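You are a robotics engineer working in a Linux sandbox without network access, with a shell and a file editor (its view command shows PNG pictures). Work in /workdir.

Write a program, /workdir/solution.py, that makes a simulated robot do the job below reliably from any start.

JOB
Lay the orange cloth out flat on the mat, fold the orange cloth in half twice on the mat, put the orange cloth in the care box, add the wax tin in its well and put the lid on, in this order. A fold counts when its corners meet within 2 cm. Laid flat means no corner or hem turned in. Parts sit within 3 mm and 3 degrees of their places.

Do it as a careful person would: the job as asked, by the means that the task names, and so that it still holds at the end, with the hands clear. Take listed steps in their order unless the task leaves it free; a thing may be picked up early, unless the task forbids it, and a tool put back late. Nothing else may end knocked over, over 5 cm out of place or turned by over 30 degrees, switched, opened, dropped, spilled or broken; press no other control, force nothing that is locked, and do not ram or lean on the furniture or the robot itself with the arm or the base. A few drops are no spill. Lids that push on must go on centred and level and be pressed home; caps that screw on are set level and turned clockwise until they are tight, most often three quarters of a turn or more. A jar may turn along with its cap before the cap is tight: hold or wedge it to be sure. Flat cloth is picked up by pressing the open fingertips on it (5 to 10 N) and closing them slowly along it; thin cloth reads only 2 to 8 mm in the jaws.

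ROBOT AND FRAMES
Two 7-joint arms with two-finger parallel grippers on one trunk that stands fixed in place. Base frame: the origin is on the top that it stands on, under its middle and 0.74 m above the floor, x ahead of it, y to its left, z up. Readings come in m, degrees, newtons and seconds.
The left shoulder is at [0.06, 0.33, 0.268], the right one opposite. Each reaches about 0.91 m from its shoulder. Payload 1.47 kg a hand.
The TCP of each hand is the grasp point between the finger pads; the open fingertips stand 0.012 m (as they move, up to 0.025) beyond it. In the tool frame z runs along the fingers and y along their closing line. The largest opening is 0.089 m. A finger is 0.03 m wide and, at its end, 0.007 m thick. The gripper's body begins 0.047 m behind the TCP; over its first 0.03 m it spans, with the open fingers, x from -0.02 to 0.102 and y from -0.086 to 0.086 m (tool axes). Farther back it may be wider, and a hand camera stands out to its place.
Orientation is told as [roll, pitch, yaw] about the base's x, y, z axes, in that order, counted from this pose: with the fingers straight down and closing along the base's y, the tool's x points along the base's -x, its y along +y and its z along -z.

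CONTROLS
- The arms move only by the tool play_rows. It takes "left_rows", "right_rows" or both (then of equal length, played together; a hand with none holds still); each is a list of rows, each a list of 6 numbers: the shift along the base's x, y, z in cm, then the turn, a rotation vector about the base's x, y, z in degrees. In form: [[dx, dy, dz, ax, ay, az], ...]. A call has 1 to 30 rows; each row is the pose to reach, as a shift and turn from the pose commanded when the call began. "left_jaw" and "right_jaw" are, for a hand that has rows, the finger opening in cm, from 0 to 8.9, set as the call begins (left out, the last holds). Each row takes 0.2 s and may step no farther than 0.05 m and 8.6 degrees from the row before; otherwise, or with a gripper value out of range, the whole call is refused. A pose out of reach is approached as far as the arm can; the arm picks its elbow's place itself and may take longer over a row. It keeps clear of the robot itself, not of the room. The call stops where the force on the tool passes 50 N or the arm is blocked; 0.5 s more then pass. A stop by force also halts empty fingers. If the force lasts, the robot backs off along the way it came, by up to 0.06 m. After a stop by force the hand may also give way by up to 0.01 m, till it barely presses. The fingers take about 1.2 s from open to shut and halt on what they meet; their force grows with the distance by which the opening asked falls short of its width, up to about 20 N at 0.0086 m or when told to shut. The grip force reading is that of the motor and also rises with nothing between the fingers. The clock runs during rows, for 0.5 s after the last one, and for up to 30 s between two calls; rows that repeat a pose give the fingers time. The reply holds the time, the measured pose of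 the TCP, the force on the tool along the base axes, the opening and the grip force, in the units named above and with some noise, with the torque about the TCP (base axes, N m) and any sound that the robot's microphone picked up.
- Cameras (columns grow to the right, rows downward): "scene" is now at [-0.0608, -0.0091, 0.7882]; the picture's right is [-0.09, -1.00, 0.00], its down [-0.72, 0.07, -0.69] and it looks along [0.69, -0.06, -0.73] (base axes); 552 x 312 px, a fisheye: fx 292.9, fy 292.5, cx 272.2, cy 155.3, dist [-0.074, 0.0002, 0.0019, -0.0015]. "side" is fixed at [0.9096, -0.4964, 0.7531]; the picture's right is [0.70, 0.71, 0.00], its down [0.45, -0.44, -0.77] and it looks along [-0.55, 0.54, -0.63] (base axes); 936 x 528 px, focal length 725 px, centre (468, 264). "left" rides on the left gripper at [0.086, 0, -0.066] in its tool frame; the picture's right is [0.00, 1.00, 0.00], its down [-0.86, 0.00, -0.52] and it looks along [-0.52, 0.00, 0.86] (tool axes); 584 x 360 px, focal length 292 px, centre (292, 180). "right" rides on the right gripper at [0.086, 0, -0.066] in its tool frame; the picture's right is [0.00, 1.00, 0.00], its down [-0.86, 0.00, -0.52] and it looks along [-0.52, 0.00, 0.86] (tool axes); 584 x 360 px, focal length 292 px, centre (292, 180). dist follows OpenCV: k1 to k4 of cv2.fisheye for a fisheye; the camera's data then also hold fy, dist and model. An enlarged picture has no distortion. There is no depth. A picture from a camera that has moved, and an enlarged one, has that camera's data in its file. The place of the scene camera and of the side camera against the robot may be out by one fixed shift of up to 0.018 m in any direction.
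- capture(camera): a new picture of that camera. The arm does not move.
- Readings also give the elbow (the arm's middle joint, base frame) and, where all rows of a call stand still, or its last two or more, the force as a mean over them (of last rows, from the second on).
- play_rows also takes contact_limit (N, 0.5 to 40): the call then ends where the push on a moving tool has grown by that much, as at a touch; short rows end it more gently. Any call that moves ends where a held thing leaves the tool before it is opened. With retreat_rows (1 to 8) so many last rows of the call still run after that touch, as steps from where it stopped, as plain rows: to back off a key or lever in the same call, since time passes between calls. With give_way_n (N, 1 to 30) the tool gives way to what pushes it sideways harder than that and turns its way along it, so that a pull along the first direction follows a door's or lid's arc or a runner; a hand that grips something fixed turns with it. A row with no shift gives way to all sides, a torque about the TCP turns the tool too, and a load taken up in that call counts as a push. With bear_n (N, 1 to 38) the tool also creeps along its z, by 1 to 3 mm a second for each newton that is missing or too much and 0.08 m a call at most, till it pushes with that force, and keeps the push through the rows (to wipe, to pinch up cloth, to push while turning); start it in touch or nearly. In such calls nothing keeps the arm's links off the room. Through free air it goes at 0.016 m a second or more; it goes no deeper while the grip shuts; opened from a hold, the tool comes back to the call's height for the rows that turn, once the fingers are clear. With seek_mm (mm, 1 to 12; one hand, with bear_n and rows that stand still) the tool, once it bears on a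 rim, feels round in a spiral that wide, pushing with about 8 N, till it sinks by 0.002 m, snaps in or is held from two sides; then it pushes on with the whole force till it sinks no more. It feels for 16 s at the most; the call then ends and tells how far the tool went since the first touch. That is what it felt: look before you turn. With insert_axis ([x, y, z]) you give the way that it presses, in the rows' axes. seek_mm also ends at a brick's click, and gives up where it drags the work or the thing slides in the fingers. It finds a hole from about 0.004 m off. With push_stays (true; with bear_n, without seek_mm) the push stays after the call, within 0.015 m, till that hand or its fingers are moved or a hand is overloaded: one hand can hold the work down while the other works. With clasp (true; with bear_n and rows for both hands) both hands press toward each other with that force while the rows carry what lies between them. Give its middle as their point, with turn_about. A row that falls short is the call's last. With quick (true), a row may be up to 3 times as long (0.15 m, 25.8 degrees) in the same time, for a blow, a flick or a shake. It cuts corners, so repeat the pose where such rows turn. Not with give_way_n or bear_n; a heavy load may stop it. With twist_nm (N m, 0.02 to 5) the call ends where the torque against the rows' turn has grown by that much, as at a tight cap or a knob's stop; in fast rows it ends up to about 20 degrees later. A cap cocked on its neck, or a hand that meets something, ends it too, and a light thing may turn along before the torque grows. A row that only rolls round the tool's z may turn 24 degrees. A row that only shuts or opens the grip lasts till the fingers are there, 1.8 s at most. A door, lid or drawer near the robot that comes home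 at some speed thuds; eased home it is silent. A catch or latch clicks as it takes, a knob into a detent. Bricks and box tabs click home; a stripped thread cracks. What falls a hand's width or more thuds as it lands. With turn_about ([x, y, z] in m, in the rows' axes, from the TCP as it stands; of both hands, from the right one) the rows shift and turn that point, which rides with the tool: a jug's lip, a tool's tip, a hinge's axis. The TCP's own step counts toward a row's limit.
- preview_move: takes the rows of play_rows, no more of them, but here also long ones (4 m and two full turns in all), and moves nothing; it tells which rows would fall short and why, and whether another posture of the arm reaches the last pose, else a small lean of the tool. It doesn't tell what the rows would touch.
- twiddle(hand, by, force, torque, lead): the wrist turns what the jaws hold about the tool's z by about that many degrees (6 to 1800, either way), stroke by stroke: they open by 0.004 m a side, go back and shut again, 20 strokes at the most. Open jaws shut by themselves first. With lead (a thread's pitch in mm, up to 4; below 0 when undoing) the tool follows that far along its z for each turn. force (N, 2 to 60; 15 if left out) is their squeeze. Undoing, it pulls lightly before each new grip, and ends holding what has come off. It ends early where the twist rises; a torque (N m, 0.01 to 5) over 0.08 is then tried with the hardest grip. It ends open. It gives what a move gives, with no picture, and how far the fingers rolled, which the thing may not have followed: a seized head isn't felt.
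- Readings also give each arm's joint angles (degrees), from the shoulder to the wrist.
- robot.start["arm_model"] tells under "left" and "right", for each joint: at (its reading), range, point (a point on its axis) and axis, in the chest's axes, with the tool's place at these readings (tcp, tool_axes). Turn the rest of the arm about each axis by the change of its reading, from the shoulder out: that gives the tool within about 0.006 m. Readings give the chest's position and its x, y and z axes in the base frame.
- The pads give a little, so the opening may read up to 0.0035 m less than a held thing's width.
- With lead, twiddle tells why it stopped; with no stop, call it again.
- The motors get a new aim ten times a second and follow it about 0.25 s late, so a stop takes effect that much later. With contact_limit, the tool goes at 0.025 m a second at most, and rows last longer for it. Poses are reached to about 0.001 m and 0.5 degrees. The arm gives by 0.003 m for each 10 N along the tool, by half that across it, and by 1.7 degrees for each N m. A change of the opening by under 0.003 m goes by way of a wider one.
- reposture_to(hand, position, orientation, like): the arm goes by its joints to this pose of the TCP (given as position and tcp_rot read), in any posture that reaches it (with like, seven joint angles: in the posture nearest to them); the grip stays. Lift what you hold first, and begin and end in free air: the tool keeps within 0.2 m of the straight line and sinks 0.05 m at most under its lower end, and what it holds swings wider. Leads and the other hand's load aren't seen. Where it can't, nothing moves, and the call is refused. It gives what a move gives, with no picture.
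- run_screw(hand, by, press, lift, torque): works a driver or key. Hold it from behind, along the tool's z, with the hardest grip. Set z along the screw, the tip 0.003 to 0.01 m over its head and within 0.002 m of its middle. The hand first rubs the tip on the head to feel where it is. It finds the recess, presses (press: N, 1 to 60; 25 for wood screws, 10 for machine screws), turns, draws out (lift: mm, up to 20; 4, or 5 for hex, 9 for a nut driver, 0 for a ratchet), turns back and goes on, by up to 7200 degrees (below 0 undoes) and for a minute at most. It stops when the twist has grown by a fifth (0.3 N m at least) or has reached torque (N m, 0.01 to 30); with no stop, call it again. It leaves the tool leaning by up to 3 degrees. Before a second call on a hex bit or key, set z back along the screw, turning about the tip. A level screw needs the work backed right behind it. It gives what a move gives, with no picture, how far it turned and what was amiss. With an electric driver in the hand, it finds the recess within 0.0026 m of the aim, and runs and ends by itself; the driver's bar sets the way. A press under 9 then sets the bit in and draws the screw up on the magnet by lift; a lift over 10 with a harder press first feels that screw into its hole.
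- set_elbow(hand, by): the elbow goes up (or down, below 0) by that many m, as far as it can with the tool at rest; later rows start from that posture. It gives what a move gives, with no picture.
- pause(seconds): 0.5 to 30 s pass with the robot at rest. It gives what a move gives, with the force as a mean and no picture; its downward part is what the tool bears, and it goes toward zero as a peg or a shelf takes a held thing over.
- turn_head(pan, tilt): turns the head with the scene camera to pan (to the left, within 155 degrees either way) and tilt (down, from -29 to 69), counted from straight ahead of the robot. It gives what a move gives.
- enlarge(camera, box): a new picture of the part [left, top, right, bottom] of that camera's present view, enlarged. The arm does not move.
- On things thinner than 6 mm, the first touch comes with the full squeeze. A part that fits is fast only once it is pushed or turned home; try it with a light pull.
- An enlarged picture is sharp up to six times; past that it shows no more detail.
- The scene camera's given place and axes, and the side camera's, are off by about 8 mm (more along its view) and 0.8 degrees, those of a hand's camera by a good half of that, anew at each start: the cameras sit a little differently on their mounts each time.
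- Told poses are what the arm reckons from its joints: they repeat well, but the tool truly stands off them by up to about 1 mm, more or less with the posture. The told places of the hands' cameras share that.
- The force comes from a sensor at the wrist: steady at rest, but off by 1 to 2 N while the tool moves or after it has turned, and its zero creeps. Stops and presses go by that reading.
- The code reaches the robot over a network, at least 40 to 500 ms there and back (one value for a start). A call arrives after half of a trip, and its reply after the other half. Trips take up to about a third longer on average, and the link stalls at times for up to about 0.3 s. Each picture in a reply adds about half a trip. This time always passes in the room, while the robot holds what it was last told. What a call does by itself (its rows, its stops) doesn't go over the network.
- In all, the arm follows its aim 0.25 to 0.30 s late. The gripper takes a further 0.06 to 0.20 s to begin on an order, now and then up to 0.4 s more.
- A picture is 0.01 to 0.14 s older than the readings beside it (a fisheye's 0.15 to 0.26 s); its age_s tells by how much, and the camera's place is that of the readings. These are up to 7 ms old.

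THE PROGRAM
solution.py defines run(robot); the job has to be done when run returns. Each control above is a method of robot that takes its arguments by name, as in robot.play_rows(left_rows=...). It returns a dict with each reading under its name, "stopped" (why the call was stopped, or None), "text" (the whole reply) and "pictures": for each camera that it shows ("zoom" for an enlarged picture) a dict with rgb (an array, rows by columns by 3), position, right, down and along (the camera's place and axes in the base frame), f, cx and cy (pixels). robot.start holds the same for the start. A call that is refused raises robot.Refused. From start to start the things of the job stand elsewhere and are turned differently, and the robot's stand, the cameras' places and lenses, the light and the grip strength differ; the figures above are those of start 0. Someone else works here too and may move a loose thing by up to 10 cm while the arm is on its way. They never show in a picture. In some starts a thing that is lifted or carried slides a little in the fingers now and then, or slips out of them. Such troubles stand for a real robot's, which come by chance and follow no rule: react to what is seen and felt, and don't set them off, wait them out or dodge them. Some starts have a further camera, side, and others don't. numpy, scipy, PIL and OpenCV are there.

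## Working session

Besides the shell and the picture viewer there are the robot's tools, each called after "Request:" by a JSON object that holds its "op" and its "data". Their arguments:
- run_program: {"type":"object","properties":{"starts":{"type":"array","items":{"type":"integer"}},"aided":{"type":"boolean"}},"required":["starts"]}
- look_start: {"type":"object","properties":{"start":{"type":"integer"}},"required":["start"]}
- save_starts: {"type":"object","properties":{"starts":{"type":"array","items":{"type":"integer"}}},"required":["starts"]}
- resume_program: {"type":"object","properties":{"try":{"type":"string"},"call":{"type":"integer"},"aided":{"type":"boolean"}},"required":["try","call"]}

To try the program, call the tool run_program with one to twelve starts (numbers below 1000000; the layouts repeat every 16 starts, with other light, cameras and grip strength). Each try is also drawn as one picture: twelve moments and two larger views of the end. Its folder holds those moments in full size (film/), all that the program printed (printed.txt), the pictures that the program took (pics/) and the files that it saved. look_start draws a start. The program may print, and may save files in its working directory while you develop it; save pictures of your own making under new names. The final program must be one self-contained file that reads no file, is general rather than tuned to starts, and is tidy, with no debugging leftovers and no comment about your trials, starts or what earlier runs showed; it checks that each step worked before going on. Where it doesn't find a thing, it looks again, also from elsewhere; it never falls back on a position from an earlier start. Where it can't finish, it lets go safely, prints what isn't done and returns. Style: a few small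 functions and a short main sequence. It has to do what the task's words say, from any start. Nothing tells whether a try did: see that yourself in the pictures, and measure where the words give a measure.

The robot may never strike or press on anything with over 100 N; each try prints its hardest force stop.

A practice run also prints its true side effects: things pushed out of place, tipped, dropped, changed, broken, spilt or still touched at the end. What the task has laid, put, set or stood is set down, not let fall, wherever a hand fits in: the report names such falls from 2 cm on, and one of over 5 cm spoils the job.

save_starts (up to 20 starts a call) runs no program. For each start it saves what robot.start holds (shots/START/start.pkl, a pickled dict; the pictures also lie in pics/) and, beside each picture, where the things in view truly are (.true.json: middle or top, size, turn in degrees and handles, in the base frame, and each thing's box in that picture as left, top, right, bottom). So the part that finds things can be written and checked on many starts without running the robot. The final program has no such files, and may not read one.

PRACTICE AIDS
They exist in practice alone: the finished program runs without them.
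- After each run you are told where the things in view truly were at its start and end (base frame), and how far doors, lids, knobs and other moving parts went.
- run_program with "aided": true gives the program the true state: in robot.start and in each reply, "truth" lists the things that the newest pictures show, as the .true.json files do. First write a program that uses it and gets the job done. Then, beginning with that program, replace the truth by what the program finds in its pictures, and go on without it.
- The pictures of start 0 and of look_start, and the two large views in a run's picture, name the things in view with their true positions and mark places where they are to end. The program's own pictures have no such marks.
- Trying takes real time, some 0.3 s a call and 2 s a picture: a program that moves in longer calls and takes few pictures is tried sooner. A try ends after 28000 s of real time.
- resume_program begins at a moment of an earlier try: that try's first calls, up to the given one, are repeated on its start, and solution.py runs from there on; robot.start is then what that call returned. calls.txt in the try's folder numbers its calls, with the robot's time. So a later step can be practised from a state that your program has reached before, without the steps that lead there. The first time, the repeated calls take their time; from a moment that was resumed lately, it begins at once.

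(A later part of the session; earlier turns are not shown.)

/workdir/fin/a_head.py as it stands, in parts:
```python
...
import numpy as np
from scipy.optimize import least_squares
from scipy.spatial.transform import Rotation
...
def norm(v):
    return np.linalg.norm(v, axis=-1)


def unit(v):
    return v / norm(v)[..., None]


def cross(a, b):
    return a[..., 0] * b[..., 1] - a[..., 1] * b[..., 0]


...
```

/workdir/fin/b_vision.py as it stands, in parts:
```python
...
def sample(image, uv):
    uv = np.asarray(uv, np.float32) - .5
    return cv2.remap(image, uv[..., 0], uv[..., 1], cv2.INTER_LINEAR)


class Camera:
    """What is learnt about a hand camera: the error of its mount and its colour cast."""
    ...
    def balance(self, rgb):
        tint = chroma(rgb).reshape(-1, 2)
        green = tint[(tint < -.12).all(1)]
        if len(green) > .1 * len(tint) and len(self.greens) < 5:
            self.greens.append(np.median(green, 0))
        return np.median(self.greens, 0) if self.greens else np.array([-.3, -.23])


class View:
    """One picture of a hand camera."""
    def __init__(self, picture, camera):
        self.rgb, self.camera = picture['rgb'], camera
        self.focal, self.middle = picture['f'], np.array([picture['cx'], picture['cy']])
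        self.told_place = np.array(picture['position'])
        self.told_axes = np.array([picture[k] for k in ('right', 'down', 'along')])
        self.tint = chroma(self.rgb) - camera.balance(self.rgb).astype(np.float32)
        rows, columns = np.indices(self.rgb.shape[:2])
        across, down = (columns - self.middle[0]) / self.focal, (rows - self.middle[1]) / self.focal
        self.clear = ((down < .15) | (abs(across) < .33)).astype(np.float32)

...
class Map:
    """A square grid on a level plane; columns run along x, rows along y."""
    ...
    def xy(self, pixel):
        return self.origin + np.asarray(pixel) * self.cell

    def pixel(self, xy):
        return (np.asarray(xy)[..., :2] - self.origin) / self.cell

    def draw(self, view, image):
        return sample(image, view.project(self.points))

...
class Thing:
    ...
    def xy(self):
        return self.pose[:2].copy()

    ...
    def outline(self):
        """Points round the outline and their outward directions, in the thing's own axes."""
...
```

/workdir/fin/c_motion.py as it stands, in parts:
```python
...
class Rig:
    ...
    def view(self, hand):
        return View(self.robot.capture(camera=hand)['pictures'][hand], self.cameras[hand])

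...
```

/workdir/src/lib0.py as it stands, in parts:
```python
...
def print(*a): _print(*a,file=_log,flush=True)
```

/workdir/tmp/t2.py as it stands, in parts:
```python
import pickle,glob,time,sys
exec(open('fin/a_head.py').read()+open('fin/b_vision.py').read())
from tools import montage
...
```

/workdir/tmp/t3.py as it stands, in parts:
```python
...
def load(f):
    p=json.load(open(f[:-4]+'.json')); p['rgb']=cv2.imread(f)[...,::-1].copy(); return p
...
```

View /workdir/tmp/m.png

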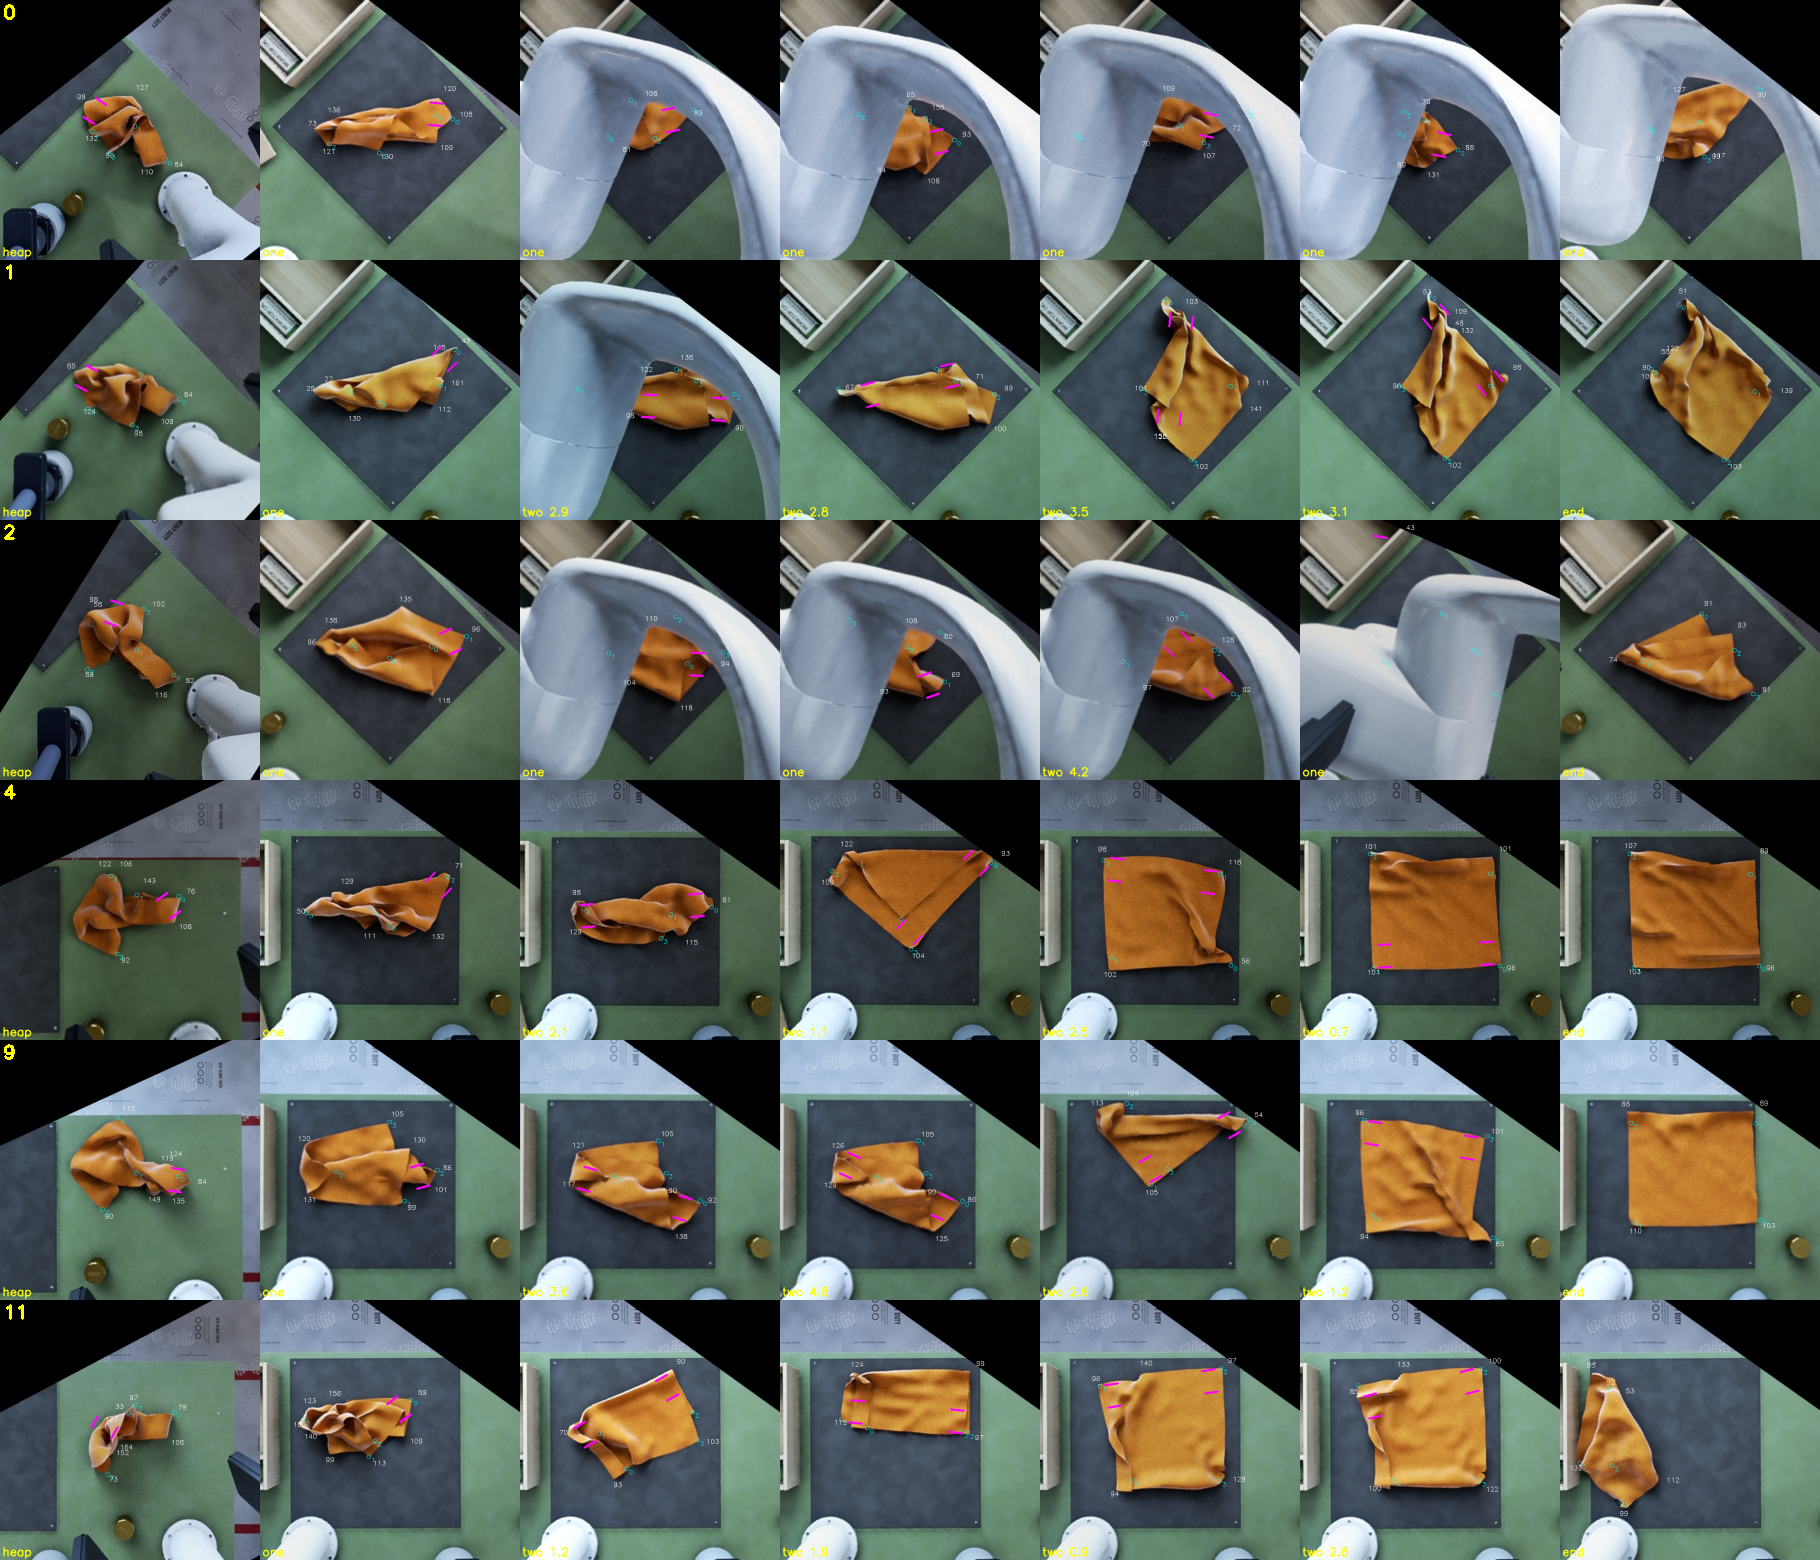

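```bash
cd /workdir && cat shots/0/pics/000_scene.true.json | python3 -c "import json,sys; [print(t) for t in json.load(sys.stdin)]"; cat runs/022_start9/log.txt runs/020_start9/log.txt runs/018_start9/log.txt | cut -c1-260
```

```text
time_s
things
   up [([0.37, 0.1787, 0.2198], [0.2, -0.1, -0.1], 0.0024), ([0.3007, -0.2997, 0.2999], [-0.3, 0.1, -0.5], 0.0219)] 388.7
  own  [[0.301, 0.17, 0.088], [0.316, 0.208, 0.051], [0.315, 0.218, 0.064], [0.297, 0.167, 0.067]] 0.1 0.213
   in [([0.3606, 0.5505, 0.0418], [1.1, -0.6, 5.2], 0.0027), ([0.3007, -0.2997, 0.2999], [-0.1, 0.1, 0.1], 0.0219)] 393.7
  own  [[0.268, 0.458, 0.012], [0.305, 0.424, 0.01], [0.298, 0.433, 0.006], [0.271, 0.436, 0.019]] 0.22 0.046
  own  [[0.266, 0.461, 0.01], [0.306, 0.427, 0.01], [0.299, 0.435, 0.006], [0.271, 0.439, 0.019]] 0.23 0.041
  cloth [[0.266, 0.461, 0.01], [0.306, 0.427, 0.01], [0.299, 0.435, 0.006], [0.271, 0.439, 0.019]] 0.23 0.041 area 0.232 t 399.3
  pinch [(0.0275, 9.5), (0.026, 11.1)] -> [(0.0319, [1.6, -1.0, 9.7], 0.0136), (0.0302, [-0.2, -2.6, 9.1], 0.0032)] 6.3
   up [([0.4257, 0.1409, 0.0783], [-0.5, 0.0, 0.6], 0.0027), ([0.298, 0.1404, 0.0813], [1.5, -0.1, 0.9], 0.0133)] 357.8
   hang [([0.4279, 0.0289, 0.1934], [-0.6, 0.0, 0.1], 0.0027), ([0.2997, 0.0291, 0.1959], [1.5, 0.3, 0.8], 0.0133)] 360.3
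  own  [[0.3, 0.021, 0.059], [0.3, 0.03, 0.048], [0.263, 0.033, 0.054], [0.305, 0.014, 0.039]] 0.1 0.19
   down [([0.4272, 0.2396, 0.0386], [-0.2, -0.4, 0.4], 0.0032), ([0.2996, 0.2395, 0.0415], [1.3, 0.4, 1.4], 0.0133)] 363.7
  own  [[0.302, 0.117, 0.013], [0.288, 0.107, 0.005], [0.272, 0.108, 0.007], [0.307, 0.098, 0.014]] 0.27 0.038
  cloth [[0.302, 0.116, 0.012], [0.288, 0.107, 0.005], [0.272, 0.108, 0.007], [0.307, 0.098, 0.014]] 0.28 0.035 area 0.281 t 375.5
  pinch [(0.0252, 13.0), (0.0253, 10.3)] -> [(0.0292, [-3.1, -1.1, 8.0], 0.0044), (0.0296, [-4.9, 1.3, 8.0], 0.0036)] 6.3
   STOP 284.0 stopped in row 4 (right hand): the force on the tool changed by as much as was asked; the commanded pose now l
span 0.2607548519664399
   taut [([0.2197, 0.2716, 0.3232], [0.1, -0.2, -0.1], 0.0024), ([0.2219, 0.0059, 0.3225], [-0.1, 0.1, 0.4], 0.0027)] 284.0
  own hang [[0.228, -0.006, 0.056], [0.215, 0.271, 0.064], [0.224, 0.283, 0.28], [0.221, -0.011, 0.278]] 0.07 0.316
  cloth [[0.28, -0.008, 0.004], [0.279, 0.286, 0.004], [0.508, 0.281, -0.073], [0.497, -0.003, -0.072]] 0.8 0.009 area 0.746 t 297.9
   pressed [([0.2837, 0.2303, 0.0269], [-0.7, 1.0, 5.3], 0.0704), ([0.2927, 0.0483, 0.0232], [-0.8, -1.1, 5.9], 0.0704)] 303.0
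   drawn [([0.1845, 0.2319, 0.0261], [0.1, -0.2, 0.1], 0.07), ([0.1965, 0.0497, 0.023], [4.9, -0.2, 6.8], 0.0707)] 305.7
  cloth [[0.192, -0.002, 0.004], [0.255, 0.284, 0.004], [0.522, 0.231, -0.031], [0.482, -0.055, 0.001]] 0.99 0.011 area 0.931 t 309.8
  pinch [(0.0249, 14.9), (0.0252, 11.6)] -> [(0.0294, [-1.6, 0.7, 9.1], 0.0032), (0.0295, [-0.7, -0.9, 8.6], 0.0027)] 6.3
  own hang [[0.21, 0.0, 0.004], [0.283, 0.283, 0.004], [0.528, 0.231, -0.017], [0.462, -0.057, 0.001]] 0.89 0.022
  own down [[0.296, 0.002, 0.009], [0.316, 0.294, 0.004], [0.277, 0.281, 0.004], [0.298, -0.012, 0.011]] 0.52 0.031
   down [([0.4373, 0.2704, 0.0376], [-0.3, -0.4, -0.1], 0.0032), ([0.4367, 0.0109, 0.0368], [0.2, 0.2, -0.2], 0.0027)] 328.1
  cloth [[0.296, 0.002, 0.009], [0.316, 0.294, 0.004], [0.277, 0.281, 0.004], [0.298, -0.012, 0.011]] 0.54 0.022 area 0.528 t 337.0
```

```bash
cd /workdir && cat > fin/e_cloth.py <<'EOF'
# ---------------------------------------------------------------- seeing the cloth

SIDE = .295


def orange(view):
    """Which pixels show the cloth."""
    red, blue = view.tint[..., 0], view.tint[..., 1]
    strong = (red > .6) & (red - blue > 1)
    redness = view.rgb[..., 0].astype(np.float32) - view.rgb[..., 1] * np.exp(view.camera.balance(view.rgb)[0] + .15)
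    level = np.percentile(redness[strong], 60) if strong.any() else 255
    return (np.clip(redness / level, 0, 1) * (red > .4) * (red - blue > .5)).astype(np.float32)


class Cloth:
    """The cloth's outline from above, in counter-clockwise steps of 2 mm."""

    def __init__(self, view, near, z=.005, half=.36):
        self.view, self.grid = view, Map(near, half, .001, z)
        mask = (self.grid.draw(view, orange(view)) > .45).astype(np.uint8)
        mask = cv2.morphologyEx(mask, cv2.MORPH_CLOSE, np.ones((7, 7), np.uint8))
        contours = cv2.findContours(mask, cv2.RETR_EXTERNAL, cv2.CHAIN_APPROX_NONE)[0]
        contour = max(contours, key=cv2.contourArea, default=np.zeros((1, 1, 2), np.int32))
        self.share = cv2.contourArea(contour) * (self.grid.cell / SIDE) ** 2
        if self.share > .05:
            self.mask = cv2.drawContours(np.zeros_like(mask), [contour], -1, 1, -1).astype(np.float32)
            self.middle = self.grid.xy(np.argwhere(self.mask).mean(0)[::-1])
            ring = self.grid.xy(gaussian_filter1d(contour[::-1, 0].astype(float), 1.5, axis=0, mode='wrap'))
            length = np.cumsum(norm(ring - np.roll(ring, 1, 0)))
            self.outline = np.array([np.interp(np.arange(0, length[-1], .002), length, v) for v in ring.T]).T

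    def covers(self, xy):
        return sample(self.mask, self.grid.pixel(xy) + .5)

    def tips(self):
        """The outline's points that stick out, with their angles."""
        def angles(steps):
            back, ahead = (np.roll(self.outline, k, 0) - self.outline for k in (steps, -steps))
            return np.degrees(np.arctan2(cross(ahead, back), (ahead * back).sum(1))) % 360
        angle = (angles(8) + angles(20)) / 2
        sharpest = (angle < 145) & (angle <= minimum_filter1d(angle, 25, mode='wrap'))
        return list(zip(self.outline[sharpest], angle[sharpest]))

    def quad(self):
        """The corners of four straight lines fitted to the outline."""
        corners = cv2.boxPoints(cv2.minAreaRect(self.outline.astype(np.float32)))
        for _ in range(2):
            starts, ways = corners, unit(np.roll(corners, -1, 0) - corners)
            side = abs(cross(ways, self.outline[:, None] - starts)).argmin(1)
            if np.bincount(side, minlength=4).min() < 5:
                break
            lines = np.array([cv2.fitLine(self.outline[side == k].astype(np.float32), cv2.DIST_L1, 0, 1e-4, 1e-4)[:, 0]
                              for k in range(4)])
            ways, starts, before = lines[:, :2], lines[:, 2:], np.roll(lines, 1, 0)
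            corners = starts + ways * (cross(before[:, 2:] - starts, before[:, :2]) / cross(ways, before[:, :2]))[:, None]
        return corners

    def is_flat(self):
        corners = self.quad()
        gaps = norm(corners[:, None] - self.outline).min(1)
        return self.share > .95 and norm(corners - np.roll(corners, 1, 0)).min() > .96 * SIDE and gaps.max() < .009
EOF
sed -i 's/^from scipy.optimize import least_squares/from scipy.ndimage import gaussian_filter1d, minimum_filter1d\nfrom scipy.optimize import least_squares/' fin/a_head.py
cat > tmp/t3.py <<'EOF'
import sys,glob,json,os; os.chdir('/workdir/tmp')
exec(''.join(open('/workdir/fin/'+f).read() for f in ('a_head.py','b_vision.py','e_cloth.py')))
def load(f):
    j=json.load(open(f[:-4]+'.json')); j=dict(j); j['rgb']=cv2.imread(f)[...,::-1].copy(); return j
ims=[]
fs=[]
for d in ['007_start1','007_start4','007_start9','007_start11','005_start12','018_start9','020_start9']:
    g=sorted(glob.glob(f'/workdir/runs/{d}/pics/*_left.png')); fs+=g[-4:] if d[:3]<'010' else g[-1:]
for f in fs:
    p=load(f)
    if p['position'][2]<.4: continue
    v=View(p,Camera()); c=Cloth(v,p['position'][:2],half=.25)
    im=np.ascontiguousarray(c.grid.draw(v,v.rgb))
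    if c.share>.05:
        cv2.polylines(im,[c.grid.pixel(c.outline).round().astype(np.int32)],True,(0,255,255),1)
        for t,a in c.tips(): cv2.putText(im,'%d'%a,tuple(c.grid.pixel(t).astype(int).tolist()),0,.6,(255,255,255),1)
        q=c.quad(); cv2.polylines(im,[c.grid.pixel(q).round().astype(np.int32)],True,(255,0,255),1)
        print(f[14:],round(c.share,3),norm(q-np.roll(q,1,0)).round(3),norm(q[:,None]-c.outline).min(1).round(3),cross(c.outline,np.roll(c.outline,-1,0)).sum()>0)
    ims.append(cv2.resize(im,(320,320),interpolation=cv2.INTER_AREA))
while len(ims)%6: ims.append(np.zeros_like(ims[0]))
cv2.imwrite('m.png',np.vstack([np.hstack(ims[i:i+6]) for i in range(0,len(ims),6)])[...,::-1])
EOF
python3 tmp/t3.py
```

```text
007_start1/pics/043_left.png 0.336 [0.153 0.277 0.205 0.254] [0.012 0.077 0.005 0.014] True
007_start1/pics/061_left.png 0.519 [0.174 0.244 0.269 0.226] [0.029 0.021 0.006 0.003] True
007_start1/pics/071_left.png 0.487 [0.178 0.244 0.25  0.211] [0.026 0.01  0.01  0.007] True
007_start1/pics/087_left.png 0.63 [0.252 0.225 0.263 0.215] [0.018 0.023 0.001 0.012] True
007_start4/pics/049_left.png 0.582 [0.304 0.309 0.27  0.173] [0.006 0.023 0.002 0.053] True
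007_start4/pics/065_left.png 0.766 [0.273 0.249 0.226 0.287] [0.006 0.001 0.014 0.014] True
007_start4/pics/080_left.png 0.865 [0.269 0.297 0.249 0.287] [0.006 0.006 0.001 0.005] True
007_start4/pics/090_left.png 0.845 [0.274 0.294 0.228 0.293] [0.006 0.003 0.003 0.011] True
007_start9/pics/043_left.png 0.405 [0.398 0.197 0.161 0.177] [0.088 0.008 0.026 0.042] True
007_start9/pics/060_left.png 0.357 [0.251 0.262 0.404 0.033] [0.004 0.001 0.078 0.045] True
007_start9/pics/075_left.png 0.771 [0.24  0.237 0.295 0.26 ] [0.001 0.005 0.017 0.001] True
007_start9/pics/090_left.png 0.873 [0.261 0.297 0.262 0.286] [0.01  0.007 0.    0.002] True
007_start11/pics/049_left.png 0.454 [0.303 0.159 0.284 0.119] [0.007 0.008 0.013 0.015] True
007_start11/pics/065_left.png 0.81 [0.249 0.239 0.285 0.295] [0.004 0.015 0.011 0.006] True
007_start11/pics/075_left.png 0.799 [0.237 0.25  0.288 0.284] [0.001 0.018 0.015 0.001] True
007_start11/pics/091_left.png 0.381 [0.21  0.166 0.325 0.184] [0.048 0.016 0.044 0.008] True
018_start9/pics/202_left.png 0.536 [0.167 0.312 0.141 0.298] [0.015 0.003 0.001 0.001] True
020_start9/pics/231_left.png 0.281 [0.147 0.191 0.164 0.144] [0.005 0.038 0.003 0.003] True
```

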